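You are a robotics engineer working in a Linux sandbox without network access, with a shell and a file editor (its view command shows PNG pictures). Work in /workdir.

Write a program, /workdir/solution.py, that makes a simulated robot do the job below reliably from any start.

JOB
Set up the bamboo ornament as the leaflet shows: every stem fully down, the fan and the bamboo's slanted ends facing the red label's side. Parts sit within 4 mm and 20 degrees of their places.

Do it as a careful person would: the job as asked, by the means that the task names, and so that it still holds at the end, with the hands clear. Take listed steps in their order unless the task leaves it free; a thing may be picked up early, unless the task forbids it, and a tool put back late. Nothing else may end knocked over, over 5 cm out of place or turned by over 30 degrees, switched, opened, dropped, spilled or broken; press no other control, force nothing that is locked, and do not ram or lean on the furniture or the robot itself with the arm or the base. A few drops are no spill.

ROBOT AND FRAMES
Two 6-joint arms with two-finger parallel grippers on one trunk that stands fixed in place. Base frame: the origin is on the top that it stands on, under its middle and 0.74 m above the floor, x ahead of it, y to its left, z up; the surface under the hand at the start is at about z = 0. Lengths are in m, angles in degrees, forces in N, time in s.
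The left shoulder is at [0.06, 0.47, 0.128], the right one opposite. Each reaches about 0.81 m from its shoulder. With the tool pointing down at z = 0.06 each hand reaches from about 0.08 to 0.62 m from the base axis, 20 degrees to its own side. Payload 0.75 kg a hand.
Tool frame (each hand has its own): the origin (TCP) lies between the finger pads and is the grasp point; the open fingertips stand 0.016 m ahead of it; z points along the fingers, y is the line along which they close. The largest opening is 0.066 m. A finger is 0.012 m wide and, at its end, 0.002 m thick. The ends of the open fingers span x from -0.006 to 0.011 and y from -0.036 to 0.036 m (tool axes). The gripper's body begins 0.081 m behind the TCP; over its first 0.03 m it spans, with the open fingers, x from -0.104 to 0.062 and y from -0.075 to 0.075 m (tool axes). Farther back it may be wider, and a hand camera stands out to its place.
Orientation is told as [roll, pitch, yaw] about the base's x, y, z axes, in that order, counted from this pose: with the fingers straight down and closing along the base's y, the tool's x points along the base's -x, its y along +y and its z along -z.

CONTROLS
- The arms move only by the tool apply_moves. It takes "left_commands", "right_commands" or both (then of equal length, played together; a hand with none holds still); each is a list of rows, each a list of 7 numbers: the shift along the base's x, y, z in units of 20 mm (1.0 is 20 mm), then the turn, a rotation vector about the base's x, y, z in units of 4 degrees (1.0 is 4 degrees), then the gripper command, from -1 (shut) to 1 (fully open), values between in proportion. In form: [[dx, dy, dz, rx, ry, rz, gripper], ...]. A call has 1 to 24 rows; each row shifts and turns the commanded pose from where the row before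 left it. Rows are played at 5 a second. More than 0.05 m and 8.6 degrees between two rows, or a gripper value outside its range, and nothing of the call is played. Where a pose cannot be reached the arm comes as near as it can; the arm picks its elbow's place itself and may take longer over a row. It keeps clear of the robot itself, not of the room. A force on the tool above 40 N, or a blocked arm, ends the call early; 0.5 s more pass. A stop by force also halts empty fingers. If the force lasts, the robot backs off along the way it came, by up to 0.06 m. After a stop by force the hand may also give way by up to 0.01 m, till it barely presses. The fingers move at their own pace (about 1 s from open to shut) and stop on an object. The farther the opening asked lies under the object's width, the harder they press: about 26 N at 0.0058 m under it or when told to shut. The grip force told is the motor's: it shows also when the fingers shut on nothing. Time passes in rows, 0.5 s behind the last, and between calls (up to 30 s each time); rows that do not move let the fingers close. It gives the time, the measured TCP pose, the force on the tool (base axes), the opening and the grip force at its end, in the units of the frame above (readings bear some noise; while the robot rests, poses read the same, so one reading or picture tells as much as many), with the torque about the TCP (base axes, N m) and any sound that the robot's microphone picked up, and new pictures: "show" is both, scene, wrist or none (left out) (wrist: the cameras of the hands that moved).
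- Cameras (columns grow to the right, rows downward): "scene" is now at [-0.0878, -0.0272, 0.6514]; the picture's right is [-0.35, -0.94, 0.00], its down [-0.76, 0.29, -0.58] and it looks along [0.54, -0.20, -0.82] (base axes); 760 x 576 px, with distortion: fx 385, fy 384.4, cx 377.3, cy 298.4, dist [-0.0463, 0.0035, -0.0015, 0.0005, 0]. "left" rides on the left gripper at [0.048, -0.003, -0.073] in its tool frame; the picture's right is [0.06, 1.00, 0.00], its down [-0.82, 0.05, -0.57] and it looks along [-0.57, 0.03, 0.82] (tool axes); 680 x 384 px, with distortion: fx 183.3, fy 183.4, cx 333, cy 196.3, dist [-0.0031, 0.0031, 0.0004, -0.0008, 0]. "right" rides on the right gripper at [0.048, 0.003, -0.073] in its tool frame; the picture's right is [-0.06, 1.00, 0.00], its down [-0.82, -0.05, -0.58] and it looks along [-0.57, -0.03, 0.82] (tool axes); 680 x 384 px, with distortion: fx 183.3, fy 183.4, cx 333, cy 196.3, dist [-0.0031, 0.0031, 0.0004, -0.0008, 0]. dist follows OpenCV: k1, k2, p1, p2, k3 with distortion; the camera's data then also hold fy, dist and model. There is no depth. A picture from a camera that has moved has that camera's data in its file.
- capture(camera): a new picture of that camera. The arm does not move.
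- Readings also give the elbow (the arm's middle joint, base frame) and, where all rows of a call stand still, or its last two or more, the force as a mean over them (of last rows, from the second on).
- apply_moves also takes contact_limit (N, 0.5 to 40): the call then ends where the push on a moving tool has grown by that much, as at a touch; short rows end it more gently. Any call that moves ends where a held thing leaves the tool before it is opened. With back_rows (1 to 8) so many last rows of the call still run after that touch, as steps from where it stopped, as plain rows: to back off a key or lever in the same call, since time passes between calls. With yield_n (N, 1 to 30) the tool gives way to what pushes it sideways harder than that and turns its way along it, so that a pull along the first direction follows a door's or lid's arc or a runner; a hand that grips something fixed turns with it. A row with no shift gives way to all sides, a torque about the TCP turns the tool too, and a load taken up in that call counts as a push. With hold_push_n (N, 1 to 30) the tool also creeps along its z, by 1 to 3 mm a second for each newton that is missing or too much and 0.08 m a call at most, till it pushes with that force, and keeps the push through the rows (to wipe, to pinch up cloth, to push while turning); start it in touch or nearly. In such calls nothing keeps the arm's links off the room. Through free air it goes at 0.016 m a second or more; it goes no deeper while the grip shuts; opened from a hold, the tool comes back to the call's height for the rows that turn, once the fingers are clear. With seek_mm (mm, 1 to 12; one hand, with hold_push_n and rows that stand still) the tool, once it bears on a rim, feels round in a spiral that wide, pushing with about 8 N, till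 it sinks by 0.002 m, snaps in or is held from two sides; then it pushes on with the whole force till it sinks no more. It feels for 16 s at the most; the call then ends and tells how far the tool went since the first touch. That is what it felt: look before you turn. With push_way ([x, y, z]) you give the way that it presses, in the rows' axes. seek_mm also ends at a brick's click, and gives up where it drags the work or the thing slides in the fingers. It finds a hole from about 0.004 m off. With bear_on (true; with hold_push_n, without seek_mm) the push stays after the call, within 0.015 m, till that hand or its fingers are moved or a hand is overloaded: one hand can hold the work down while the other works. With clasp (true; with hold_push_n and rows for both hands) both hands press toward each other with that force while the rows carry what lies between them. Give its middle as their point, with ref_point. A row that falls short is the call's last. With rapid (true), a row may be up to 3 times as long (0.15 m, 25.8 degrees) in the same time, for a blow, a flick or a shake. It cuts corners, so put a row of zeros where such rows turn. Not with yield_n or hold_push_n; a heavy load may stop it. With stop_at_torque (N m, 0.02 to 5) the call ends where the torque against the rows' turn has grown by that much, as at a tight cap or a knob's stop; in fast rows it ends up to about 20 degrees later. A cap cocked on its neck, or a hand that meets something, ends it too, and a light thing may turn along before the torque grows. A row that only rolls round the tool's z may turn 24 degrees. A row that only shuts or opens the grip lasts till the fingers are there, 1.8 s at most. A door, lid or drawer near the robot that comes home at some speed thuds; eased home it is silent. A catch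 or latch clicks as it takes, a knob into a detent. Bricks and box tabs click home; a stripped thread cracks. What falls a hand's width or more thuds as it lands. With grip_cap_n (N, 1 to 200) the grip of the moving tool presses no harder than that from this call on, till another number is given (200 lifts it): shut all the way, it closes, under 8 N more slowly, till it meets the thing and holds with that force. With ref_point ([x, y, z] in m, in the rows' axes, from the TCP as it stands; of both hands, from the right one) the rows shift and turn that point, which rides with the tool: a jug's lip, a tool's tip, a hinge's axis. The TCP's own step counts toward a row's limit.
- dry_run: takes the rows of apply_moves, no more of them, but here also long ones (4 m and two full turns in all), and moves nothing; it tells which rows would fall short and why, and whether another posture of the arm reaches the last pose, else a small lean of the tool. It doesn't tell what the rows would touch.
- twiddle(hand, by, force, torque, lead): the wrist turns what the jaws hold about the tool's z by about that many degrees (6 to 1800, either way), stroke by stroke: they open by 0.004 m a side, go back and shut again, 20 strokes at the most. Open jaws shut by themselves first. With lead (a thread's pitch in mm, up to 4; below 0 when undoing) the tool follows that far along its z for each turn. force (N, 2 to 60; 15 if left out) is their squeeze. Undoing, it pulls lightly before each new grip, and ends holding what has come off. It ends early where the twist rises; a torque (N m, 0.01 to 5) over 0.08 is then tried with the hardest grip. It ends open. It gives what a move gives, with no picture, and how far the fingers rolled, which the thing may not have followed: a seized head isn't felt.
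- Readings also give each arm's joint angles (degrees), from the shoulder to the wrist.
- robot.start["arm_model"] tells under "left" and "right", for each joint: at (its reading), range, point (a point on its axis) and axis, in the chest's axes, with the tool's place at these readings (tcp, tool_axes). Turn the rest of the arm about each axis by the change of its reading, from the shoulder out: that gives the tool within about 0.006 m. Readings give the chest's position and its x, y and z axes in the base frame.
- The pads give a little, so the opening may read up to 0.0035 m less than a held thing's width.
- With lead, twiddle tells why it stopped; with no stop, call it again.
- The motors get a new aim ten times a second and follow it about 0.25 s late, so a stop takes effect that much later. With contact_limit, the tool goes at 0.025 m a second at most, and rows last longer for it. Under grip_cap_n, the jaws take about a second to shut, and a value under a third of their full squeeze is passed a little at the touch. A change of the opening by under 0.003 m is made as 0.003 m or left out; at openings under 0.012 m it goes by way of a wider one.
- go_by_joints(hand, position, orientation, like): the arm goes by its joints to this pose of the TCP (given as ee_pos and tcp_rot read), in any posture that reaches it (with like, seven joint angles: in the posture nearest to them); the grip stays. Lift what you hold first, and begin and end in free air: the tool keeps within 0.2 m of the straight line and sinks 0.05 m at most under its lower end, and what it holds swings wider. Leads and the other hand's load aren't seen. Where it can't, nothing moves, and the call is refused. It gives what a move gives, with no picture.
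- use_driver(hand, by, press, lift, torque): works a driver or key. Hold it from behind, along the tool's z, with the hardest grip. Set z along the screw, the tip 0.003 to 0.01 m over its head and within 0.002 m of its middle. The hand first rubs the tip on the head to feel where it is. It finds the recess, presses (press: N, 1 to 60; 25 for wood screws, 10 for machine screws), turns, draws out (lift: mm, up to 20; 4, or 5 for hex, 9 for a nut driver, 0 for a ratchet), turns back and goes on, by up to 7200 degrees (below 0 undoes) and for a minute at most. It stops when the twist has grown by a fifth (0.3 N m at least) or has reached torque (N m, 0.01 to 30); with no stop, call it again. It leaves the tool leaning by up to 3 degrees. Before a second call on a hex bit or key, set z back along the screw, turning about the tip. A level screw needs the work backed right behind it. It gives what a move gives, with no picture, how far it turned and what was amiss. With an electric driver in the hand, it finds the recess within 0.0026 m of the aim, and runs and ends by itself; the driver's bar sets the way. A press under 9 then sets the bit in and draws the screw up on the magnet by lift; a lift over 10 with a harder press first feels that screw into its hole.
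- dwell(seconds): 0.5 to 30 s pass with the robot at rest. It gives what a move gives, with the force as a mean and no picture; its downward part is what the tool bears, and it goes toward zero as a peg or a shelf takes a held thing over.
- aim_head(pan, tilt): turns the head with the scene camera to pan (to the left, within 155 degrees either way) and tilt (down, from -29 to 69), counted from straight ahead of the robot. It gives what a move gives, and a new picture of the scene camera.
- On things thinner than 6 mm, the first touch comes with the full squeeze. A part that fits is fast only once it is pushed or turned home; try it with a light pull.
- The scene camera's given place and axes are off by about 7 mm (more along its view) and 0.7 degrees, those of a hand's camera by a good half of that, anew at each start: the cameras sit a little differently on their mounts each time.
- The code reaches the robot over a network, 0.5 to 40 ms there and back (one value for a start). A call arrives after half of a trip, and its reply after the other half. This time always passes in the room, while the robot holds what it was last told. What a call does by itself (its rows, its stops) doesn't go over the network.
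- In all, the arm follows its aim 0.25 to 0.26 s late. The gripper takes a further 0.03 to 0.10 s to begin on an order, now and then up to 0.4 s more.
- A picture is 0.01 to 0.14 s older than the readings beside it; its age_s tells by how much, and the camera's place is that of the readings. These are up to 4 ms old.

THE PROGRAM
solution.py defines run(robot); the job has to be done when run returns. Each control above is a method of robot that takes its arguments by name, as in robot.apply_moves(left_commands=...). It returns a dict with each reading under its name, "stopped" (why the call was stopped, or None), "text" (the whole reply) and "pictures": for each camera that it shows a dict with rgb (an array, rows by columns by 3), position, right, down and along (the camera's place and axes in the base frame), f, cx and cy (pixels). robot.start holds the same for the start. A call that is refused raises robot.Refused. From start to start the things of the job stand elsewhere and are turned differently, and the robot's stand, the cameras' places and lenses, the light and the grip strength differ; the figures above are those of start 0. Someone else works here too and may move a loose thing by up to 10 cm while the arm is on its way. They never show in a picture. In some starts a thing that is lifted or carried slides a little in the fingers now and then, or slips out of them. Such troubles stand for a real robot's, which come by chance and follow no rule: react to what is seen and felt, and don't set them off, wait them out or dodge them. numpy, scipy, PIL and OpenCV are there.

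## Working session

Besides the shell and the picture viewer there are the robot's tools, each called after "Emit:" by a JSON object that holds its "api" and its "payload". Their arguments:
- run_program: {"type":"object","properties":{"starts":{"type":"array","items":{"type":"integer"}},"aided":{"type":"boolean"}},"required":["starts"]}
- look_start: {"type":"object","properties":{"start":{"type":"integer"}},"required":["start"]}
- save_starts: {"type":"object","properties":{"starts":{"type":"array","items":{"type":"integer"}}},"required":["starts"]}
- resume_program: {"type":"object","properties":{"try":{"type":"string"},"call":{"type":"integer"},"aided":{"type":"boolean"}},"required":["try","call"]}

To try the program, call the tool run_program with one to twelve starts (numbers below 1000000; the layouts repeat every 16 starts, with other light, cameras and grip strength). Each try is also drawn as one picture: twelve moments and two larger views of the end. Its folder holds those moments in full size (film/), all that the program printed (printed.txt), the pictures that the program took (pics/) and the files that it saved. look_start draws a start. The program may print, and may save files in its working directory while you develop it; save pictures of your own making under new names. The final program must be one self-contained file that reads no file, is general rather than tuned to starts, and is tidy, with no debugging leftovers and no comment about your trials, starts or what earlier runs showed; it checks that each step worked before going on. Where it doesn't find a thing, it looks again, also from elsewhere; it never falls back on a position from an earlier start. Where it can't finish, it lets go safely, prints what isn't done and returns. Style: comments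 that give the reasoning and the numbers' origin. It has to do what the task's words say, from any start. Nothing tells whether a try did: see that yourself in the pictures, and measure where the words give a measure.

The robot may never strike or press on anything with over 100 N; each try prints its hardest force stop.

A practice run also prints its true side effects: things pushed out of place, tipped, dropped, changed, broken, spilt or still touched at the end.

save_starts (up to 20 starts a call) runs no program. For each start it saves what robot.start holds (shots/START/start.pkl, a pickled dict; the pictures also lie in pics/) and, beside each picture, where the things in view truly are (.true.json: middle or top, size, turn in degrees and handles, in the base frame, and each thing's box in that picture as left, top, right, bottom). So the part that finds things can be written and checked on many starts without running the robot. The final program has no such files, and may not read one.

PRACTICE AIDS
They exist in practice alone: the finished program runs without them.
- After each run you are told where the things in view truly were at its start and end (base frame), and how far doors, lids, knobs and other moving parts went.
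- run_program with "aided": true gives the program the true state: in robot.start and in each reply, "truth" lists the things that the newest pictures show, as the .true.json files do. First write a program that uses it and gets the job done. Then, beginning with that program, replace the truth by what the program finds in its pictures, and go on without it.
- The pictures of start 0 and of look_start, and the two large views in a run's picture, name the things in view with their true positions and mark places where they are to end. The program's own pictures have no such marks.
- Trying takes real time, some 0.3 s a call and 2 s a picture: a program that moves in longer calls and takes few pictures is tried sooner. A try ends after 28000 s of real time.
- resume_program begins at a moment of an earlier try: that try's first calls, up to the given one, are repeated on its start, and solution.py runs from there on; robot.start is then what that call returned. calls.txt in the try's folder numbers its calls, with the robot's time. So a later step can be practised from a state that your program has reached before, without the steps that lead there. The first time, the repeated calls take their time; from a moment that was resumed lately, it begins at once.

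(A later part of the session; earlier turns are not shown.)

Emit:
{"api": "run_program", "payload": {"starts": [300,301,302,303,304,305,306,307,308,309,310,311]}}

```text
start 300: the program ran to its end; ended at 779 s after 354 calls; force stops 0; side effects: none; picture: runs/027_start300/film.png
truly, at the start (base frame, m): ornament base middle [0.269, -0.176, 0.034], turned 85.0 degrees; short bamboo middle [0.263, 0.082, 0.069], turned -140.0 degrees; middle bamboo middle [0.263, 0.027, 0.084], turned -20.0 degrees; tall bamboo middle [0.263, 0.137, 0.099], turned -55.0 degrees; pine sprig middle [0.378, -0.364, 0.015], turned 26.0 degrees; pine sprig middle [0.402, -0.468, 0.015], turned -133.0 degrees; plum blossom sprig middle [0.238, -0.384, 0.069], turned -88.0 degrees; berry sprig middle [0.237, -0.312, 0.065], turned -88.0 degrees; purple kale rosette middle [0.137, -0.065, 0.038], turned 114.0 degrees; gold fan middle [0.188, 0.042, 0.051], turned -50.0 degrees; wiring chart middle [0.601, 0.54, 0.163], turned -90.0 degrees; blue plug middle [0.328, 0.392, 0.007], turned -90.0 degrees; sprig stand middle [0.275, -0.347, 0.014], turned -88.0 degrees; yellow plug middle [0.33, 0.336, 0.007], turned -90.0 degrees; ornament leaflet middle [0.55, -0.183, 0.133], turned -89.0 degrees; yellow plug middle [0.33, 0.216, 0.007], turned -90.0 degrees
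truly, at the end (base frame, m): ornament base middle [0.269, -0.176, 0.034], turned 85.0 degrees; short bamboo middle [0.266, -0.159, 0.098], turned 81.0 degrees; middle bamboo middle [0.263, -0.193, 0.113], turned 79.0 degrees; tall bamboo middle [0.229, -0.173, 0.128], turned 91.0 degrees; pine sprig middle [0.221, -0.223, 0.099], turned 106.0 degrees; pine sprig middle [0.23, -0.122, 0.099], turned 88.0 degrees; plum blossom sprig middle [0.272, -0.231, 0.098], turned 117.0 degrees; berry sprig middle [0.281, -0.122, 0.094], turned -28.0 degrees; purple kale rosette middle [0.312, -0.208, 0.073], turned -141.0 degrees; gold fan middle [0.317, -0.153, 0.08], turned -96.0 degrees; blue plug middle [0.328, 0.392, 0.007], turned -90.0 degrees; sprig stand middle [0.276, -0.348, 0.014], turned -88.0 degrees; yellow plug middle [0.33, 0.336, 0.007], turned -90.0 degrees; yellow lead middle [0.22, 0.276, 0.003]; wiring chart middle [0.601, 0.54, 0.163], turned -90.0 degrees; yellow plug middle [0.33, 0.216, 0.007], turned -90.0 degrees
The ornament is set up.

start 301: the program ran to its end; ended at 755 s after 334 calls; force stops 0; side effects: none; picture: runs/027_start301/film.png
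truly, at the start (base frame, m): ornament base middle [0.36, -0.127, 0.034], turned -92.0 degrees; short bamboo middle [0.368, 0.064, 0.069], turned -137.0 degrees; middle bamboo middle [0.372, 0.009, 0.084], turned -17.0 degrees; tall bamboo middle [0.365, 0.119, 0.099], turned -52.0 degrees; pine sprig middle [0.363, -0.501, 0.015], turned -82.0 degrees; pine sprig middle [0.215, -0.129, 0.015], turned 19.0 degrees; plum blossom sprig middle [0.27, -0.418, 0.069], turned -87.0 degrees; berry sprig middle [0.266, -0.346, 0.065], turned -87.0 degrees; purple kale rosette middle [0.117, 0.111, 0.038], turned -120.0 degrees; gold fan middle [0.296, 0.02, 0.051], turned -47.0 degrees; sprig stand middle [0.306, -0.38, 0.014], turned -87.0 degrees; blue plug middle [0.378, 0.392, 0.007], turned -90.0 degrees; wiring chart middle [0.651, 0.54, 0.163], turned -90.0 degrees; yellow plug middle [0.38, 0.336, 0.007], turned -90.0 degrees; yellow lead middle [0.27, 0.276, 0.003]; yellow plug middle [0.38, 0.216, 0.007], turned -90.0 degrees
truly, at the end (base frame, m): ornament base middle [0.36, -0.127, 0.034], turned -92.0 degrees; short bamboo middle [0.364, -0.144, 0.098], turned -88.0 degrees; middle bamboo middle [0.365, -0.111, 0.113], turned -92.0 degrees; tall bamboo middle [0.4, -0.129, 0.128], turned -93.0 degrees; pine sprig middle [0.402, -0.18, 0.099], turned -164.0 degrees; pine sprig middle [0.406, -0.078, 0.099], turned 45.0 degrees; plum blossom sprig middle [0.354, -0.072, 0.098], turned -169.0 degrees; berry sprig middle [0.349, -0.181, 0.094], turned 32.0 degrees; purple kale rosette middle [0.315, -0.097, 0.073], turned 98.0 degrees; gold fan middle [0.313, -0.153, 0.08], turned 86.0 degrees; sprig stand middle [0.306, -0.38, 0.014], turned -87.0 degrees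; blue plug middle [0.378, 0.392, 0.007], turned -90.0 degrees; yellow plug middle [0.38, 0.336, 0.007], turned -90.0 degrees; yellow lead middle [0.27, 0.276, 0.003]; yellow plug middle [0.38, 0.216, 0.007], turned -90.0 degrees
The ornament is set up.

start 302: the program ran to its end; ended at 697 s after 318 calls; force stops 0; side effects: none; picture: runs/027_start302/film.png
truly, at the start (base frame, m): ornament base middle [0.232, -0.158, 0.034], turned 14.0 degrees; short bamboo middle [0.336, 0.067, 0.069], turned -152.0 degrees; middle bamboo middle [0.325, 0.014, 0.084], turned -32.0 degrees; tall bamboo middle [0.347, 0.121, 0.099], turned -67.0 degrees; pine sprig middle [0.393, -0.463, 0.015], turned -52.0 degrees; pine sprig middle [0.444, -0.407, 0.015], turned -143.0 degrees; plum blossom sprig middle [0.237, -0.379, 0.069], turned -90.0 degrees; berry sprig middle [0.236, -0.307, 0.065], turned -90.0 degrees; purple kale rosette middle [0.155, 0.051, 0.038], turned 52.0 degrees; gold fan middle [0.255, 0.043, 0.051], turned -62.0 degrees; sprig stand middle [0.275, -0.343, 0.014], turned -90.0 degrees; blue plug middle [0.328, 0.392, 0.007], turned -90.0 degrees; yellow plug middle [0.33, 0.336, 0.007], turned -90.0 degrees; wiring chart middle [0.601, 0.54, 0.163], turned -90.0 degrees; yellow lead middle [0.219, 0.276, 0.003]; yellow plug middle [0.33, 0.216, 0.007], turned -90.0 degrees
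truly, at the end (base frame, m): ornament base middle [0.232, -0.158, 0.034], turned 14.0 degrees; short bamboo middle [0.247, -0.148, 0.098], turned 14.0 degrees; middle bamboo middle [0.214, -0.157, 0.113], turned 7.0 degrees; tall bamboo middle [0.222, -0.119, 0.128], turned 12.0 degrees; pine sprig middle [0.171, -0.128, 0.099], turned 138.0 degrees; pine sprig middle [0.27, -0.103, 0.099], turned -100.0 degrees; plum blossom sprig middle [0.181, -0.179, 0.098], turned 39.0 degrees; berry sprig middle [0.287, -0.152, 0.094], turned 123.0 degrees; purple kale rosette middle [0.217, -0.209, 0.073], turned 119.0 degrees; gold fan middle [0.27, -0.196, 0.08], turned -165.0 degrees; sprig stand middle [0.274, -0.344, 0.014], turned -89.0 degrees; blue plug middle [0.328, 0.392, 0.007], turned -90.0 degrees; yellow plug middle [0.33, 0.336, 0.007], turned -90.0 degrees; yellow lead middle [0.219, 0.276, 0.003]; wiring chart middle [0.601, 0.54, 0.163], turned -90.0 degrees; yellow plug middle [0.33, 0.216, 0.007], turned -90.0 degrees
The ornament is set up.

start 303: the program ran to its end; ended at 727 s after 322 calls; force stops 0; side effects: none; picture: runs/027_start303/film.png
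truly, at the start (base frame, m): ornament base middle [0.301, -0.169, 0.034], turned -88.0 degrees; short bamboo middle [0.187, 0.038, 0.069], turned -142.0 degrees; middle bamboo middle [0.185, -0.017, 0.084], turned -22.0 degrees; tall bamboo middle [0.189, 0.093, 0.099], turned -57.0 degrees; pine sprig middle [0.171, -0.158, 0.015], turned -7.0 degrees; pine sprig middle [0.156, -0.335, 0.015], turned -162.0 degrees; plum blossom sprig middle [0.266, -0.433, 0.069], turned -87.0 degrees; berry sprig middle [0.263, -0.361, 0.065], turned -87.0 degrees; purple kale rosette middle [0.086, -0.142, 0.038], turned 156.0 degrees; gold fan middle [0.111, 0.001, 0.051], turned -52.0 degrees; wiring chart middle [0.601, 0.54, 0.163], turned -90.0 degrees; sprig stand middle [0.302, -0.395, 0.014], turned -87.0 degrees; blue plug middle [0.328, 0.392, 0.007], turned -90.0 degrees; yellow plug middle [0.33, 0.336, 0.007], turned -90.0 degrees; ornament leaflet middle [0.537, -0.235, 0.133], turned -87.0 degrees; yellow plug middle [0.33, 0.216, 0.007], turned -90.0 degrees
truly, at the end (base frame, m): ornament base middle [0.301, -0.169, 0.034], turned -88.0 degrees; short bamboo middle [0.307, -0.186, 0.098], turned -82.0 degrees; middle bamboo middle [0.305, -0.152, 0.113], turned -92.0 degrees; tall bamboo middle [0.342, -0.167, 0.128], turned -91.0 degrees; pine sprig middle [0.35, -0.221, 0.099], turned -161.0 degrees; pine sprig middle [0.344, -0.116, 0.099], turned 38.0 degrees; plum blossom sprig middle [0.291, -0.114, 0.098], turned 172.0 degrees; berry sprig middle [0.296, -0.224, 0.094], turned 49.0 degrees; purple kale rosette middle [0.254, -0.143, 0.073], turned -43.0 degrees; gold fan middle [0.257, -0.199, 0.08], turned -87.0 degrees; sprig stand middle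 [0.301, -0.396, 0.014], turned -88.0 degrees; blue plug middle [0.328, 0.392, 0.007], turned -90.0 degrees; yellow plug middle [0.33, 0.336, 0.007], turned -90.0 degrees; yellow lead middle [0.22, 0.276, 0.003]; wiring chart middle [0.601, 0.54, 0.163], turned -90.0 degrees; yellow plug middle [0.33, 0.216, 0.007], turned -90.0 degrees
The ornament is set up.

start 304: the program ran to its end; ended at 705 s after 324 calls; force stops 0; side effects: none; picture: runs/027_start304/film.png
truly, at the start (base frame, m): ornament base middle [0.3, -0.157, 0.034], turned -109.0 degrees; short bamboo middle [0.315, 0.073, 0.069], turned -118.0 degrees; middle bamboo middle [0.335, 0.021, 0.084], turned 2.0 degrees; tall bamboo middle [0.295, 0.124, 0.099], turned -33.0 degrees; pine sprig middle [0.382, -0.34, 0.015], turned 10.0 degrees; pine sprig middle [0.135, -0.268, 0.015], turned -168.0 degrees; plum blossom sprig middle [0.233, -0.391, 0.069], turned -92.0 degrees; berry sprig middle [0.235, -0.319, 0.065], turned -92.0 degrees; purple kale rosette middle [0.19, 0.094, 0.038], turned -163.0 degrees; gold fan middle [0.26, 0.008, 0.051], turned -28.0 degrees; blue plug middle [0.328, 0.392, 0.007], turned -90.0 degrees; wiring chart middle [0.601, 0.54, 0.163], turned -90.0 degrees; yellow plug middle [0.33, 0.336, 0.007], turned -90.0 degrees; yellow plug middle [0.33, 0.216, 0.007], turned -90.0 degrees; yellow lead middle [0.22, 0.276, 0.003]; sprig stand middle [0.272, -0.356, 0.014], turned -92.0 degrees
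truly, at the end (base frame, m): ornament base middle [0.3, -0.157, 0.034], turned -109.0 degrees; short bamboo middle [0.299, -0.175, 0.098], turned -104.0 degrees; middle bamboo middle [0.31, -0.143, 0.113], turned -114.0 degrees; tall bamboo middle [0.338, -0.17, 0.128], turned -115.0 degrees; pine sprig middle [0.358, -0.123, 0.099], turned -138.0 degrees; pine sprig middle [0.325, -0.22, 0.099], turned -171.0 degrees; plum blossom sprig middle [0.311, -0.102, 0.098], turned -142.0 degrees; berry sprig middle [0.275, -0.206, 0.094], turned -1.0 degrees; purple kale rosette middle [0.265, -0.116, 0.073], turned -50.0 degrees; gold fan middle [0.248, -0.168, 0.08], turned 72.0 degrees; sprig stand middle [0.272, -0.356, 0.014], turned -92.0 degrees; blue plug middle [0.328, 0.392, 0.007], turned -90.0 degrees; yellow plug middle [0.33, 0.336, 0.007], turned -90.0 degrees; yellow lead middle [0.22, 0.276, 0.003]; wiring chart middle [0.601, 0.54, 0.163], turned -90.0 degrees; yellow plug middle [0.33, 0.216, 0.007], turned -90.0 degrees
The ornament is set up.

start 305: the program ran to its end; ended at 690 s after 321 calls; force stops 0; side effects: none; picture: runs/027_start305/film.png
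truly, at the start (base frame, m): ornament base middle [0.341, -0.166, 0.034], turned 179.0 degrees; short bamboo middle [0.383, 0.04, 0.069], turned -143.0 degrees; middle bamboo middle [0.38, -0.015, 0.084], turned -23.0 degrees; tall bamboo middle [0.387, 0.095, 0.099], turned -58.0 degrees; pine sprig middle [0.393, -0.301, 0.015], turned 32.0 degrees; pine sprig middle [0.161, -0.298, 0.015], turned -106.0 degrees; plum blossom sprig middle [0.26, -0.476, 0.077], turned -120.0 degrees; berry sprig middle [0.261, -0.398, 0.065], turned -120.0 degrees; purple kale rosette middle [0.201, -0.208, 0.038], turned -61.0 degrees; gold fan middle [0.306, 0.004, 0.051], turned -53.0 degrees; sprig stand middle [0.293, -0.434, 0.014], turned -97.0 degrees; blue plug middle [0.378, 0.342, 0.007], turned -90.0 degrees; yellow plug middle [0.38, 0.286, 0.007], turned -90.0 degrees; wiring chart middle [0.651, 0.49, 0.163], turned -90.0 degrees; yellow lead middle [0.269, 0.226, 0.003]; ornament leaflet middle [0.566, -0.211, 0.133], turned -93.0 degrees
truly, at the end (base frame, m): ornament base middle [0.341, -0.166, 0.034], turned 179.0 degrees; short bamboo middle [0.324, -0.171, 0.098], turned -174.0 degrees; middle bamboo middle [0.358, -0.171, 0.113], turned 178.0 degrees; tall bamboo middle [0.341, -0.206, 0.128], turned -177.0 degrees; pine sprig middle [0.29, -0.209, 0.099], turned 74.0 degrees; pine sprig middle [0.391, -0.21, 0.099], turned -141.0 degrees; plum blossom sprig middle [0.396, -0.158, 0.098], turned -86.0 degrees; berry sprig middle [0.286, -0.157, 0.094], turned -64.0 degrees; purple kale rosette middle [0.37, -0.12, 0.073], turned -74.0 degrees; gold fan middle [0.313, -0.12, 0.08], turned 2.0 degrees; sprig stand middle [0.293, -0.434, 0.014],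 turned -97.0 degrees; blue plug middle [0.378, 0.342, 0.007], turned -90.0 degrees; yellow plug middle [0.38, 0.286, 0.007], turned -90.0 degrees; yellow lead middle [0.269, 0.226, 0.003]; wiring chart middle [0.651, 0.49, 0.163], turned -90.0 degrees
The ornament is set up.

start 306: the program ran to its end; ended at 779 s after 338 calls; force stops 0; side effects: none; picture: runs/027_start306/film.png
truly, at the start (base frame, m): ornament base middle [0.301, -0.203, 0.034], turned -92.0 degrees; short bamboo middle [0.259, 0.022, 0.069], turned -135.0 degrees; middle bamboo middle [0.263, -0.033, 0.084], turned -15.0 degrees; tall bamboo middle [0.254, 0.077, 0.099], turned -50.0 degrees; pine sprig middle [0.143, -0.23, 0.015], turned 129.0 degrees; pine sprig middle [0.413, -0.413, 0.015], turned -57.0 degrees; plum blossom sprig middle [0.219, -0.425, 0.069], turned -78.0 degrees; berry sprig middle [0.204, -0.354, 0.065], turned -78.0 degrees; purple kale rosette middle [0.361, -0.02, 0.038], turned 54.0 degrees; gold fan middle [0.187, -0.024, 0.051], turned -45.0 degrees; blue plug middle [0.328, 0.342, 0.007], turned -90.0 degrees; sprig stand middle [0.249, -0.382, 0.014], turned -78.0 degrees; wiring chart middle [0.601, 0.49, 0.163], turned -90.0 degrees; yellow plug middle [0.33, 0.286, 0.007], turned -90.0 degrees; yellow lead middle [0.22, 0.226, 0.003]; ornament leaflet middle [0.534, -0.117, 0.133], turned -93.0 degrees
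truly, at the end (base frame, m): ornament base middle [0.301, -0.203, 0.034], turned -92.0 degrees; short bamboo middle [0.305, -0.22, 0.098], turned -87.0 degrees; middle bamboo middle [0.307, -0.186, 0.113], turned -94.0 degrees; tall bamboo middle [0.341, -0.204, 0.128], turned -98.0 degrees; pine sprig middle [0.347, -0.153, 0.099], turned 49.0 degrees; pine sprig middle [0.342, -0.256, 0.099], turned 153.0 degrees; plum blossom sprig middle [0.295, -0.148, 0.098], turned -160.0 degrees; berry sprig middle [0.291, -0.257, 0.094], turned 32.0 degrees; purple kale rosette middle [0.256, -0.173, 0.073], turned 105.0 degrees; gold fan middle [0.254, -0.229, 0.08], turned -91.0 degrees; sprig stand middle [0.249, -0.382, 0.014], turned -78.0 degrees; blue plug middle [0.328, 0.342, 0.007], turned -90.0 degrees; yellow plug middle [0.33, 0.286, 0.007], turned -90.0 degrees; wiring chart middle [0.601, 0.49, 0.163], turned -90.0 degrees; yellow lead middle [0.22, 0.226, 0.003]
Trying again: the pine sprig is not where it was
The ornament is set up.

start 307: the program ran to its end; ended at 690 s after 314 calls; force stops 0; side effects: none; picture: runs/027_start307/film.png
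truly, at the start (base frame, m): ornament base middle [0.212, -0.186, 0.034], turned -24.0 degrees; short bamboo middle [0.367, 0.023, 0.069], turned -134.0 degrees; middle bamboo middle [0.372, -0.032, 0.084], turned -14.0 degrees; tall bamboo middle [0.361, 0.077, 0.099], turned -49.0 degrees; pine sprig middle [0.389, -0.221, 0.015], turned -151.0 degrees; pine sprig middle [0.23, -0.524, 0.015], turned 70.0 degrees; plum blossom sprig middle [0.344, -0.422, 0.069], turned -91.0 degrees; berry sprig middle [0.346, -0.35, 0.065], turned -91.0 degrees; purple kale rosette middle [0.201, -0.037, 0.038], turned 66.0 degrees; gold fan middle [0.296, -0.025, 0.051], turned -44.0 degrees; sprig stand middle [0.383, -0.387, 0.014], turned -91.0 degrees; blue plug middle [0.378, 0.342, 0.007], turned -90.0 degrees; yellow plug middle [0.38, 0.286, 0.007], turned -90.0 degrees; wiring chart middle [0.651, 0.49, 0.163], turned -90.0 degrees; yellow lead middle [0.27, 0.226, 0.003]; ornament leaflet middle [0.595, -0.119, 0.133], turned -94.0 degrees
truly, at the end (base frame, m): ornament base middle [0.212, -0.186, 0.034], turned -24.0 degrees; short bamboo middle [0.23, -0.189, 0.098], turned -19.0 degrees; middle bamboo middle [0.198, -0.175, 0.113], turned -27.0 degrees; tall bamboo middle [0.228, -0.15, 0.128], turned -26.0 degrees; pine sprig middle [0.183, -0.126, 0.099], turned 90.0 degrees; pine sprig middle [0.277, -0.167, 0.099], turned -132.0 degrees; plum blossom sprig middle [0.158, -0.172, 0.098], turned 9.0 degrees; berry sprig middle [0.259, -0.215, 0.094], turned 90.0 degrees; purple kale rosette middle [0.168, -0.217, 0.073], turned -129.0 degrees; gold fan middle [0.219, -0.239, 0.08], turned -24.0 degrees; sprig stand middle [0.381, -0.388, 0.014], turned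 -91.0 degrees; blue plug middle [0.378, 0.342, 0.007], turned -90.0 degrees; yellow plug middle [0.38, 0.286, 0.007], turned -90.0 degrees; yellow lead middle [0.27, 0.226, 0.003]
The ornament is set up.

start 308: the program ran to its end; ended at 742 s after 339 calls; force stops 0; side effects: none; picture: runs/027_start308/film.png
truly, at the start (base frame, m): ornament base middle [0.241, -0.148, 0.034], turned 117.0 degrees; short bamboo middle [0.318, 0.073, 0.069], turned -140.0 degrees; middle bamboo middle [0.318, 0.018, 0.084], turned -20.0 degrees; tall bamboo middle [0.319, 0.128, 0.099], turned -55.0 degrees; pine sprig middle [0.302, -0.375, 0.07], turned 18.0 degrees; pine sprig middle [0.269, -0.461, 0.015], turned 58.0 degrees; plum blossom sprig middle [0.229, -0.375, 0.069], turned -88.0 degrees; berry sprig middle [0.226, -0.303, 0.065], turned -88.0 degrees; purple kale rosette middle [0.147, 0.027, 0.038], turned -96.0 degrees; gold fan middle [0.243, 0.033, 0.051], turned -50.0 degrees; sprig stand middle [0.265, -0.337, 0.014], turned -88.0 degrees; blue plug middle [0.328, 0.392, 0.007], turned -90.0 degrees; yellow plug middle [0.33, 0.336, 0.007], turned -90.0 degrees; wiring chart middle [0.601, 0.54, 0.163], turned -90.0 degrees; yellow lead middle [0.219, 0.276, 0.003]; ornament leaflet middle [0.526, -0.208, 0.133], turned -102.0 degrees
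truly, at the end (base frame, m): ornament base middle [0.241, -0.148, 0.034], turned 117.0 degrees; short bamboo middle [0.229, -0.136, 0.098], turned 110.0 degrees; middle bamboo middle [0.244, -0.166, 0.113], turned 110.0 degrees; tall bamboo middle [0.205, -0.166, 0.128], turned 122.0 degrees; pine sprig middle [0.225, -0.214, 0.099], turned -12.0 degrees; pine sprig middle [0.179, -0.123, 0.099], turned 102.0 degrees; plum blossom sprig middle [0.273, -0.194, 0.098], turned 142.0 degrees; berry sprig middle [0.223, -0.095, 0.094], turned -94.0 degrees; purple kale rosette middle [0.294, -0.153, 0.073], turned -79.0 degrees; gold fan middle [0.269, -0.103, 0.08], turned -63.0 degrees; blue plug middle [0.328, 0.392, 0.007], turned -90.0 degrees; sprig stand middle [0.263, -0.338, 0.014], turned -88.0 degrees; yellow plug middle [0.33, 0.336, 0.007], turned -90.0 degrees; yellow lead middle [0.219, 0.276, 0.003]; wiring chart middle [0.601, 0.54, 0.163], turned -90.0 degrees; yellow plug middle [0.33, 0.216, 0.007], turned -90.0 degrees
The ornament is set up.

start 309: the program ran to its end; ended at 701 s after 317 calls; force stops 0; side effects: none; picture: runs/027_start309/film.png
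truly, at the start (base frame, m): ornament base middle [0.287, -0.14, 0.034], turned -83.0 degrees; short bamboo middle [0.257, 0.074, 0.069], turned -118.0 degrees; middle bamboo middle [0.277, 0.023, 0.084], turned 2.0 degrees; tall bamboo middle [0.237, 0.125, 0.099], turned -33.0 degrees; pine sprig middle [0.162, -0.258, 0.015], turned 23.0 degrees; pine sprig middle [0.12, -0.142, 0.015], turned 104.0 degrees; plum blossom sprig middle [0.28, -0.434, 0.069], turned -89.0 degrees; berry sprig middle [0.279, -0.362, 0.065], turned -89.0 degrees; purple kale rosette middle [0.369, 0.122, 0.038], turned -60.0 degrees; gold fan middle [0.202, 0.009, 0.051], turned -28.0 degrees; wiring chart middle [0.601, 0.54, 0.163], turned -90.0 degrees; sprig stand middle [0.317, -0.398, 0.014], turned -89.0 degrees; blue plug middle [0.328, 0.392, 0.007], turned -90.0 degrees; yellow plug middle [0.33, 0.336, 0.007], turned -90.0 degrees; ornament leaflet middle [0.522, -0.24, 0.133], turned -85.0 degrees; yellow plug middle [0.33, 0.216, 0.007], turned -90.0 degrees
truly, at the end (base frame, m): ornament base middle [0.287, -0.14, 0.034], turned -83.0 degrees; short bamboo middle [0.294, -0.155, 0.098], turned -76.0 degrees; middle bamboo middle [0.289, -0.122, 0.113], turned -86.0 degrees; tall bamboo middle [0.327, -0.134, 0.128], turned -87.0 degrees; pine sprig middle [0.337, -0.185, 0.099], turned -167.0 degrees; pine sprig middle [0.324, -0.084, 0.099], turned -150.0 degrees; plum blossom sprig middle [0.272, -0.086, 0.098], turned -54.0 degrees; berry sprig middle [0.286, -0.195, 0.094], turned 41.0 degrees; purple kale rosette middle [0.238, -0.117, 0.073], turned -114.0 degrees; gold fan middle [0.245, -0.173, 0.08], turned -82.0 degrees; sprig stand middle [0.317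, -0.398, 0.014], turned -89.0 degrees; blue plug middle [0.328, 0.392, 0.007], turned -90.0 degrees; yellow plug middle [0.33, 0.336, 0.007], turned -90.0 degrees; wiring chart middle [0.601, 0.54, 0.163], turned -90.0 degrees; yellow lead middle [0.22, 0.276, 0.003]; yellow plug middle [0.33, 0.216, 0.007], turned -90.0 degrees
The ornament is set up.

start 310: the program ran to its end; ended at 825 s after 382 calls; force stops 0; side effects: none; picture: runs/027_start310/film.png
truly, at the start (base frame, m): ornament base middle [0.349, -0.185, 0.034], turned 88.0 degrees; short bamboo middle [0.354, 0.07, 0.069], turned -134.0 degrees; middle bamboo middle [0.36, 0.015, 0.084], turned -14.0 degrees; tall bamboo middle [0.349, 0.124, 0.099], turned -49.0 degrees; pine sprig middle [0.254, -0.072, 0.015], turned 89.0 degrees; pine sprig middle [0.369, -0.472, 0.015], turned 31.0 degrees; plum blossom sprig middle [0.28, -0.384, 0.069], turned -90.0 degrees; berry sprig middle [0.281, -0.312, 0.065], turned -90.0 degrees; purple kale rosette middle [0.549, 0.103, 0.038], turned 5.0 degrees; gold fan middle [0.284, 0.023, 0.051], turned -44.0 degrees; bamboo stand middle [0.32, 0.066, 0.014], turned -84.0 degrees; sprig stand middle [0.318, -0.348, 0.014], turned -90.0 degrees; yellow plug middle [0.38, 0.216, 0.007], turned -90.0 degrees; ornament leaflet middle [0.601, -0.191, 0.133], turned -90.0 degrees; yellow lead middle [0.269, 0.276, 0.003]; yellow plug middle [0.38, 0.336, 0.007], turned -90.0 degrees
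truly, at the end (base frame, m): ornament base middle [0.349, -0.185, 0.034], turned 88.0 degrees; short bamboo middle [0.345, -0.169, 0.098], turned 82.0 degrees; middle bamboo middle [0.344, -0.202, 0.113], turned 92.0 degrees; tall bamboo middle [0.309, -0.183, 0.128], turned 88.0 degrees; pine sprig middle [0.307, -0.132, 0.099], turned 73.0 degrees; pine sprig middle [0.303, -0.234, 0.099], turned -177.0 degrees; plum blossom sprig middle [0.355, -0.241, 0.098], turned 116.0 degrees; berry sprig middle [0.359, -0.131, 0.094], turned 66.0 degrees; purple kale rosette middle [0.394, -0.216, 0.073], turned -45.0 degrees; gold fan middle [0.396, -0.159, 0.08], turned -93.0 degrees; sprig stand middle [0.318, -0.349, 0.014], turned -90.0 degrees; blue plug middle [0.378, 0.392, 0.007], turned -90.0 degrees; yellow plug middle [0.38, 0.336, 0.007], turned -90.0 degrees; yellow lead middle [0.269, 0.276, 0.003]; yellow plug middle [0.38, 0.216, 0.007], turned -90.0 degrees
The ornament is set up.

start 311: the program ran to its end; ended at 800 s after 351 calls; force stops 0; side effects: none; picture: runs/027_start311/film.png
truly, at the start (base frame, m): ornament base middle [0.268, -0.173, 0.034], turned 96.0 degrees; short bamboo middle [0.256, 0.052, 0.069], turned -116.0 degrees; middle bamboo middle [0.278, 0.001, 0.084], turned 4.0 degrees; tall bamboo middle [0.233, 0.102, 0.099], turned -31.0 degrees; pine sprig middle [0.396, -0.264, 0.015], turned 78.0 degrees; pine sprig middle [0.106, -0.243, 0.015], turned -133.0 degrees; plum blossom sprig middle [0.292, -0.386, 0.069], turned -90.0 degrees; berry sprig middle [0.292, -0.314, 0.065], turned -90.0 degrees; purple kale rosette middle [0.169, 0.113, 0.03], turned 88.0 degrees; gold fan middle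 [0.203, -0.015, 0.051], turned -26.0 degrees; blue plug middle [0.378, 0.392, 0.007], turned -90.0 degrees; sprig stand middle [0.33, -0.35, 0.014], turned -90.0 degrees; yellow plug middle [0.38, 0.336, 0.007], turned -90.0 degrees; yellow lead middle [0.27, 0.276, 0.003]; yellow plug middle [0.38, 0.216, 0.007], turned -90.0 degrees; wiring chart middle [0.651, 0.54, 0.163], turned -90.0 degrees
truly, at the end (base frame, m): ornament base middle [0.268, -0.173, 0.034], turned 96.0 degrees; short bamboo middle [0.261, -0.157, 0.098], turned 97.0 degrees; middle bamboo middle [0.265, -0.19, 0.113], turned 93.0 degrees; tall bamboo middle [0.228, -0.178, 0.128], turned 97.0 degrees; pine sprig middle [0.218, -0.127, 0.099], turned 36.0 degrees; pine sprig middle [0.229, -0.228, 0.099], turned 168.0 degrees; plum blossom sprig middle [0.282, -0.227, 0.098], turned 119.0 degrees; berry sprig middle [0.27, -0.117, 0.094], turned -170.0 degrees; purple kale rosette middle [0.316, -0.196, 0.073], turned -71.0 degrees; gold fan middle [0.311, -0.141, 0.08], turned -85.0 degrees; sprig stand middle [0.331, -0.35, 0.014], turned -90.0 degrees; blue plug middle [0.378, 0.392, 0.007], turned -90.0 degrees; yellow plug middle [0.38, 0.336, 0.007], turned -90.0 degrees; yellow lead middle [0.27, 0.276, 0.003]
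The ornament is set up.
```

```bash
cd /workdir && md5sum solution.py final_v1.py && ls runs | tail -30 && ls runs/027_start303 && tail -40 runs/027_start303/printed.txt
```

```text
7a813c45a85b034cbef23d1439c7e3ca  solution.py
7a813c45a85b034cbef23d1439c7e3ca  final_v1.py
025_start217
025_start218
025_start219
025_start220
025_start226
025_start228
026_start211
026_start212
026_start213
026_start214
026_start215
026_start216
026_start217
026_start218
026_start219
026_start220
026_start226
026_start228
027_start300
027_start301
027_start302
027_start303
027_start304
027_start305
027_start306
027_start307
027_start308
027_start309
027_start310
027_start311
calls.txt
film
film.png
pics
printed.txt
solution.py
The ornament is set up.
```

View /workdir/runs/027_start303/film.png

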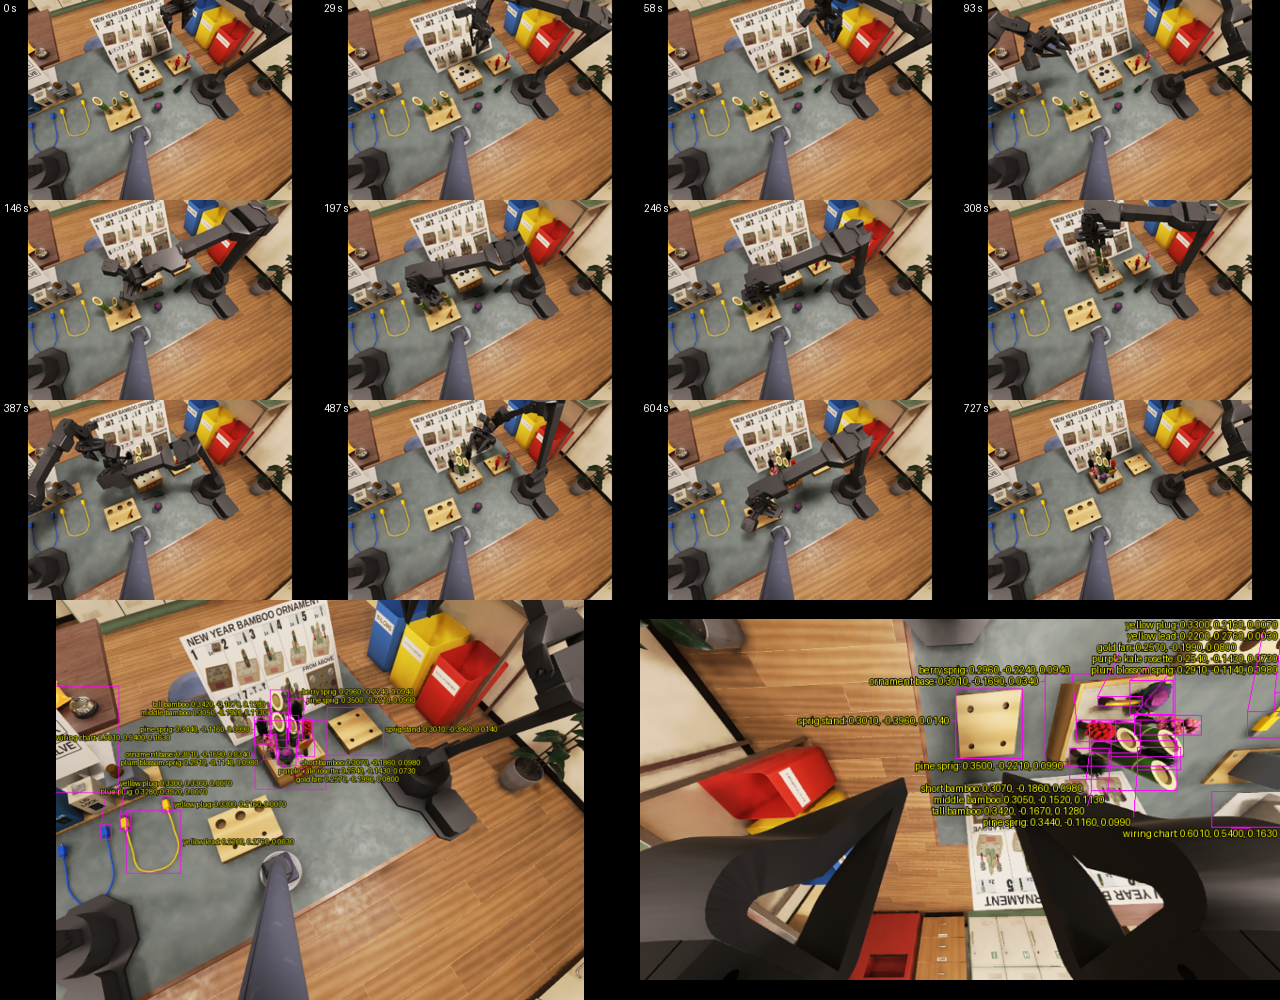

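```bash
cd /workdir && cat src/f_scene.py && cat src/c_parts.py | head -120
```

```text
# ---------------------------------------------------------------- what stands on the table

class Part:
    def __init__(self, kind, frame=None):
        self.kind = kind
        self.place = frame  # its frame, unless it is held; while it is lost, its last known one
        self.lost = frame is None
        self.holder = None  # the Arm that has it; then `grip` is its frame in the tool's
        self.grip = None

    @property
    def frame(self):
        return self.holder.tool @ self.grip if self.holder else self.place

    def put(self, frame):
        self.place, self.lost = trued(frame), False
        if self.holder:
            self.grip = inverse(self.holder.tool) @ self.place

    def pass_to(self, arm):
        """Notes that this arm now has it, or none."""
        frame = self.frame
        if self.holder:
            self.holder.load = None
        self.holder = arm
        if arm:
            arm.load, arm.held_width = self, arm.width
        self.put(frame)

    def balls_in(self, frame):
        balls = self.kind.balls()
        return np.c_[carry(frame, balls[:, :3]), balls[:, 3]]

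    def point(self, height):
        """A point of its axis, so many mm over its foot."""
        return self.frame[:3, 3] + np.multiply.outer(np.multiply(height, MM), self.frame[:3, 2])

    @property
    def upright(self):
        return self.frame[2, 2] > 0.94


TABLE = Solid(ORIGIN, (-1000, 1500), (-1500, 1500), (-200, 0))
# The robot's own mast and arm bases.
FIXED = [cylinder(ORIGIN, 58, (0, 60)), cylinder(shift([-0.01, 0, 0]), 45, (0, 300)),
         Solid(ORIGIN, (-160, 20), (-70, 70), (300, 750))]
for _shoulder in SHOULDERS.values():
    FIXED += [cylinder(shift(_shoulder * [1, 1, 0]), 112, (0, 22)),
              cylinder(shift(_shoulder * [1, 1, 0]), 72, (0, 160))]
# The work place to the robot's left is simply kept out of. These are its things at their nearest;
# they may stand up to 50 mm farther off.
LEADS = Solid(ORIGIN, (150, 410), (185, 900), (0, 16))
BOXES = Solid(ORIGIN, (390, 525), (150, 900), (0, 105))
CHART = Solid(ORIGIN, (500, 800), (270, 900), (0, 330))
# Till the table has been looked over, all of it counts as covered with things as high as a
# sprig in its stand, its middle as high as the tall bamboo, and its far side as the leaflet.
UNSEEN = [Solid(ORIGIN, (-50, 800), (-750, 200), (0, 135)),
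          Solid(ORIGIN, (120, 800), (-300, 200), (0, 195)),
          Solid(ORIGIN, (470, 800), (-550, 150), (0, 270))]


class Scene:
    def __init__(self):
        self.rng = np.random.default_rng(0)
        self.base = None      # its pose
        self.leaflet = None   # its pose
        self.stands = {}      # a solid for each of STANDS
        self.parts = [Part(kind) for kind in ORDER]
        self.boxes = BOXES    # the room kept for the neighbour's boxes
        self.unseen = UNSEEN  # where there may be things not yet found
        self.sought = []      # the parts that the last search did not find

    @property
    def unsure(self):
        """Whether a part has gone missing and has not been looked for since."""
        return any(part.lost and part not in self.sought for part in self.parts)

    def mind_the_lost(self):
        """Keeps the arms above wherever a lost part may be: within 0.2 m of its last place, since
        things are moved by 0.1 m and may roll on, or anywhere if it was never seen."""
        self.sought = [part for part in self.parts if part.lost]
        self.unseen = UNSEEN[-1:] if self.leaflet is None else []
        for part in self.sought:
            height = (0, part.kind.length + STAND_FLOOR)
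            self.unseen.append(Solid(ORIGIN, (-50, 800), (-750, 200), height) if part.place is None
                               else cylinder(shift(part.place[:3, 3] * [1, 1, 0]), 200, height))

    def standing(self, without=None):
        """The parts whose places are known and that no hand holds."""
        return [part for part in self.parts if not (part is without or part.lost or part.holder)]

    def things(self, without=None, base=True):
        """The solids of all that has been found, which may hide something or be in the way."""
        found = list(self.stands.values())
        if base and self.base is not None:
            found.append(block(self.base, BASE_HALF, BASE_HALF, RIM_TOP))
        if self.leaflet is not None:
            found += leaflet_solids(self.leaflet)
        return found + [solid for part in self.standing(without) for solid in part.kind.solids(part.frame)]

    def loads(self):
        return [solid for part in self.parts if part.holder for solid in part.kind.solids(part.frame)]

    def looks(self, without=None):
        return [(BASE_LOOK, self.base)] + [(part.kind.look, part.frame) for part in self.standing(without)]

    def obstacles(self, without=None):
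        return self.things(without) + FIXED + [LEADS, self.boxes, CHART] + self.unseen + [TABLE]

    def open_up(self, part):
        """Where a part has rolled into the room kept for the boxes, they must stand farther off."""
        if BOXES.distance(part.point([0, part.kind.heart])).min() < 10 * MM:
            self.boxes = BOXES.moved(50 * MM * Y)

    def around(self, part):
        """The obstacles to taking a part up. The fingers must come close to the table and to what
        the part lies on, so these count as 5 mm lower. If it has rolled among the leads, they have
        to go in there as well."""
        level = max(part.frame[2, 3], 1 * MM)
        astray = LEADS.distance(part.point([part.kind.heart]))[0] < 20 * MM
        return [solid.moved(-5 * MM * Z) if solid.frame[2, 3] + solid.extent[2] < level else solid
                for solid in self.obstacles(part) if not (astray and solid is LEADS)]

    def seat(self, hole):
        """The frame of a part that stands fully down in a hole."""
        return self.base @ shift([*HOLES[hole], HOLE_FLOOR * MM])

    def hole_of(self, part):
        """The number of the base's hole that a part stands in, or None."""
        if part.lost or part.holder or not part.upright:
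            return None
        foot = carry(inverse(self.base), part.point([0]))[0]
        apart = norm(HOLES - foot[:2])
        return apart.argmin() if apart.min() < 12 * MM and foot[2] < (BASE_TOP - 5) * MM else None

    def part_in(self, hole):
        return next((part for part in self.parts if self.hole_of(part) == hole), None)

    def move_base(self, frame):
        for part in self.parts:
            if self.hole_of(part) is not None:
                part.put(frame @ inverse(self.base) @ part.frame)
        self.base = frame

    def done(self, hole):
        """Whether the hole's part is in it, within the job's 4 mm and 20 degrees less a reserve
        for the error in measuring."""
        part = self.part_in(hole)
        if part is None or part.kind is not ORDER[hole]:
            return False
        off = carry(inverse(self.seat(hole)), part.point([part.kind.length / 2]))[0] / MM
        turned = wrapped((heading(part.frame) - heading(self.base)) * part.kind.faces)
        return (norm(off[:2]) < 3.3 and off[2] < part.kind.length / 2 + 3.5
                and abs(turned) <= 14 * DEG * part.kind.faces)


def leaflet_solids(frame):
    return [Solid(frame @ turn(X, -LEAFLET_LEAN), (-LEAFLET_HALF, LEAFLET_HALF), (0, 40),
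                  (0, LEAFLET_SLOPE)),
            Solid(frame, (-LEAFLET_HALF, LEAFLET_HALF), (60, 195), (0, 110))]


# ---------------------------------------------------------------- the ornament
# Sizes in mm, measured on the parts. The base's frame lies on the table under its middle with
# the red label toward -y. A part's frame lies in its foot with z along its stem; the fan and the
# bamboos' slanted ends face its -y, so a part in its place is turned just like the base.
BASE_HALF, BASE_TOP, RIM_TOP, HOLE_FLOOR = 75, 65, 68, 35
HOLE_DEPTH = BASE_TOP - HOLE_FLOOR
STEM, CANE = 5.8, 13.8  # radii of the sprigs' stems and of the bamboos
HOLES = MM * np.array([(17, 5), (-17, 5), (0, 40), (-51, 44), (51, 44),
                       (55, -8), (-55, -8), (28, -46), (-28, -46)])
HOLE_RADII = MM * np.array([14.4] * 3 + [6.4] * 6)
HOLE_MOUTHS = np.c_[HOLES, np.full(len(HOLES), BASE_TOP * MM)]


CUT, BORE = 40, 9.3  # the slanted end's drop from back to front, and the radius of its hollow
STEM_PROFILE = [(0, 4.6), (1.5, STEM), (52, STEM)]


class Kind:
    """A sort of part: a round stem up to the neck, and above it a head of the given radius.
    `faces` is the number of its sides that may face the label; 0 if that does not matter.
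    `holds` lists where the fingers may take it: (height, half its thickness there).
    `plain` is the usual merit of its outline's fit where it stands or lies free."""

    faces, depth, plain = 0, None, 0.75

    def __init__(self, name, length, neck, stem, head, colour):
        self.name, self.length, self.neck, self.stem, self.head = name, length, neck, stem, head
        self.colour, self.look = colour, Look(colour)
        self.heart = (neck + length) / 2  # the middle of what has that colour
        self.holds = [(height, stem) for height in np.r_[neck - 8:14:-13]]

    def add_stem(self, head_colours):
        # Its lowest 30 mm may be in a hole, so wood says nothing there.
        self.look.add_round_patches(0, [(0, STEM), (30, STEM)], 4, BROWN, head_colours | WOOD)
        self.look.add_round_patches(0, [(30, STEM), (52, STEM)], 5, BROWN, head_colours)
        self.look.add_piece(np.vstack([ring(r, z) for z, r in STEM_PROFILE]), 0.15, BROWN | DARK)

    def stem_balls(self):
        return [(0, 0, z, self.stem) for z in np.arange(self.stem, self.neck, self.stem + 3)]


class Bamboo(Kind):
    faces = 1

    def __init__(self, name, length):
        super().__init__(name, length, length - CUT, CANE, CANE, GREEN)
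        self.heart = length / 2 - 5
        self.holds = [(height, CANE) for height in np.r_[self.neck + 1:14:-14]]
        slope, middle = 1.48, length - CUT / 2
        normal = unit(np.array([0, -slope, 1]))
        waist = (self.neck + 15) / 2
        self.look.add_round_patches(0, [(0, CANE), (30, CANE)], 4, GREEN, WOOD | PALE)
        self.look.add_round_patches(0, [(30, CANE), (waist, CANE)], 5, GREEN)
        self.look.add_round_patches(1, [(waist, CANE), (self.neck - 10, CANE)], 5, GREEN)
        self.look.add_round_patches(2, [(self.neck - 10, CANE), (length, CANE)], 10, GREEN,
                                    keep=lambda p: p[:, 2] < middle + slope * p[:, 1] - 2)
        self.look.add_patches(2, ring(11.6, middle, 14, slope), 60 * normal, WOOD | PALE)
        self.look.add_patches(2, ring(5.5, middle, 6, slope), 60 * normal, WOOD | BROWN | PRINT, DARK)
        self.look.add_around(ring(CANE + 8, 45, 5), ring(8, length + 2, 6, slope), ring(8, length + 15, 6))
        rim = ring(CANE, middle, 24, slope)
        # Rings along its length keep its sides in the outline where one end is behind the camera.
        tube = np.vstack([ring(CANE - 1.4, 0)] + [ring(CANE - 0.2, z) for z in np.r_[1.5:self.neck:35]])
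        self.look.add_piece(np.vstack([tube, rim]), 0.3,
                            np.repeat([GREEN, GREEN | WOOD | PALE], [len(tube), len(rim)]))
        self.look.add_piece(rim, 0.3, WOOD | PALE, normals=normal)
        self.look.add_piece(ring(CANE - 1.4, 0)[::-1], 0.3, WOOD | PALE, normals=-Z)  # the foot is closed and pale
        self.look.add_piece(ring(BORE, middle, 24, slope), 0.2, tint=DARKER, normals=normal)
        for node in np.r_[length - 54:HOLE_DEPTH:-55]:  # light bands, 4 mm wide
            for z, sense in (node - 2, 1), (node + 2, -1):
                self.look.add_piece(ring(CANE, z)[::sense], 0.3, tint=YELLOWER, normals=ring(1, 0)[::sense])

    def solids(self, frame):
        return [cylinder(frame, CANE, (0, self.length), slant=CUT)]

    def balls(self):
        """(n, 4) in the part's frame, the foot first."""
        return MM * np.array(self.stem_balls() + [(0, 0, self.neck + 2, CANE),
                                                  (0, 4, self.length - 22, 11), (0, 8, self.length - 8, 7)])


class Sprig(Kind):
    """Its head is given as a profile [(z, radius)]."""

    def __init__(self, name, profile, colour, plain, other_colours=0, rough=1.8):
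        super().__init__(name, profile[-1][0], profile[0][0], STEM, max(r for _, r in profile), colour)
        self.plain = plain
        self.add_stem(colour | other_colours)
        low, high = profile[1][0] + 4, profile[-2][0] - 5  # where its sides run about parallel
        self.holds += [(height, self.head) for height in np.linspace(low, high, 1 + (high - low) // 10)]
        profile = [(self.neck, 0)] + profile + [(self.length, 0)]
        shade = DARK * (colour == NEEDLES)  # dark needles lose their hue
        self.look.add_round_patches(1, profile[:4], 7, colour | other_colours, shade)
        self.look.add_round_patches(2, profile[3:], 7, colour, other_colours | shade)
        self.look.add_around(ring(self.head + 7, self.heart, 8), ring(6, self.length + 8, 3),
                             ring(12, self.neck - 10, 3))
        self.look.add_piece(np.vstack([ring(r, z) for z, r in profile[1:-1]]), rough, colour | other_colours)

    def solids(self, frame):
        return [cylinder(frame, STEM, (0, self.neck + 4)),
                cylinder(frame, self.head, (self.neck, self.length), dome=7)]

    def balls(self):
        end = min(self.head, (self.length - self.neck) / 2)
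        return MM * np.array(self.stem_balls() + [
            (0, 0, z, self.head) for z in np.linspace(self.neck + end, self.length - end, 4)])


class Fan(Kind):
    """A plate, `depth` thick either way: a sector of 40 mm radius and 86 degrees from the stem's
    top, with a red sun on both faces."""

    faces, depth = 2, 2

    def __init__(self, name):
        super().__init__(name, 90, 56, STEM, 27, GOLD)
        self.add_stem(GOLD | RED)
        self.heart = 76
        self.holds += [(72, self.depth), (80, self.depth)]
        radius, angle = grid([15, 22, 29, 36], np.linspace(-36, 36, 6) * DEG).T
        arc = np.linspace(-43, 43, 9) * DEG
```

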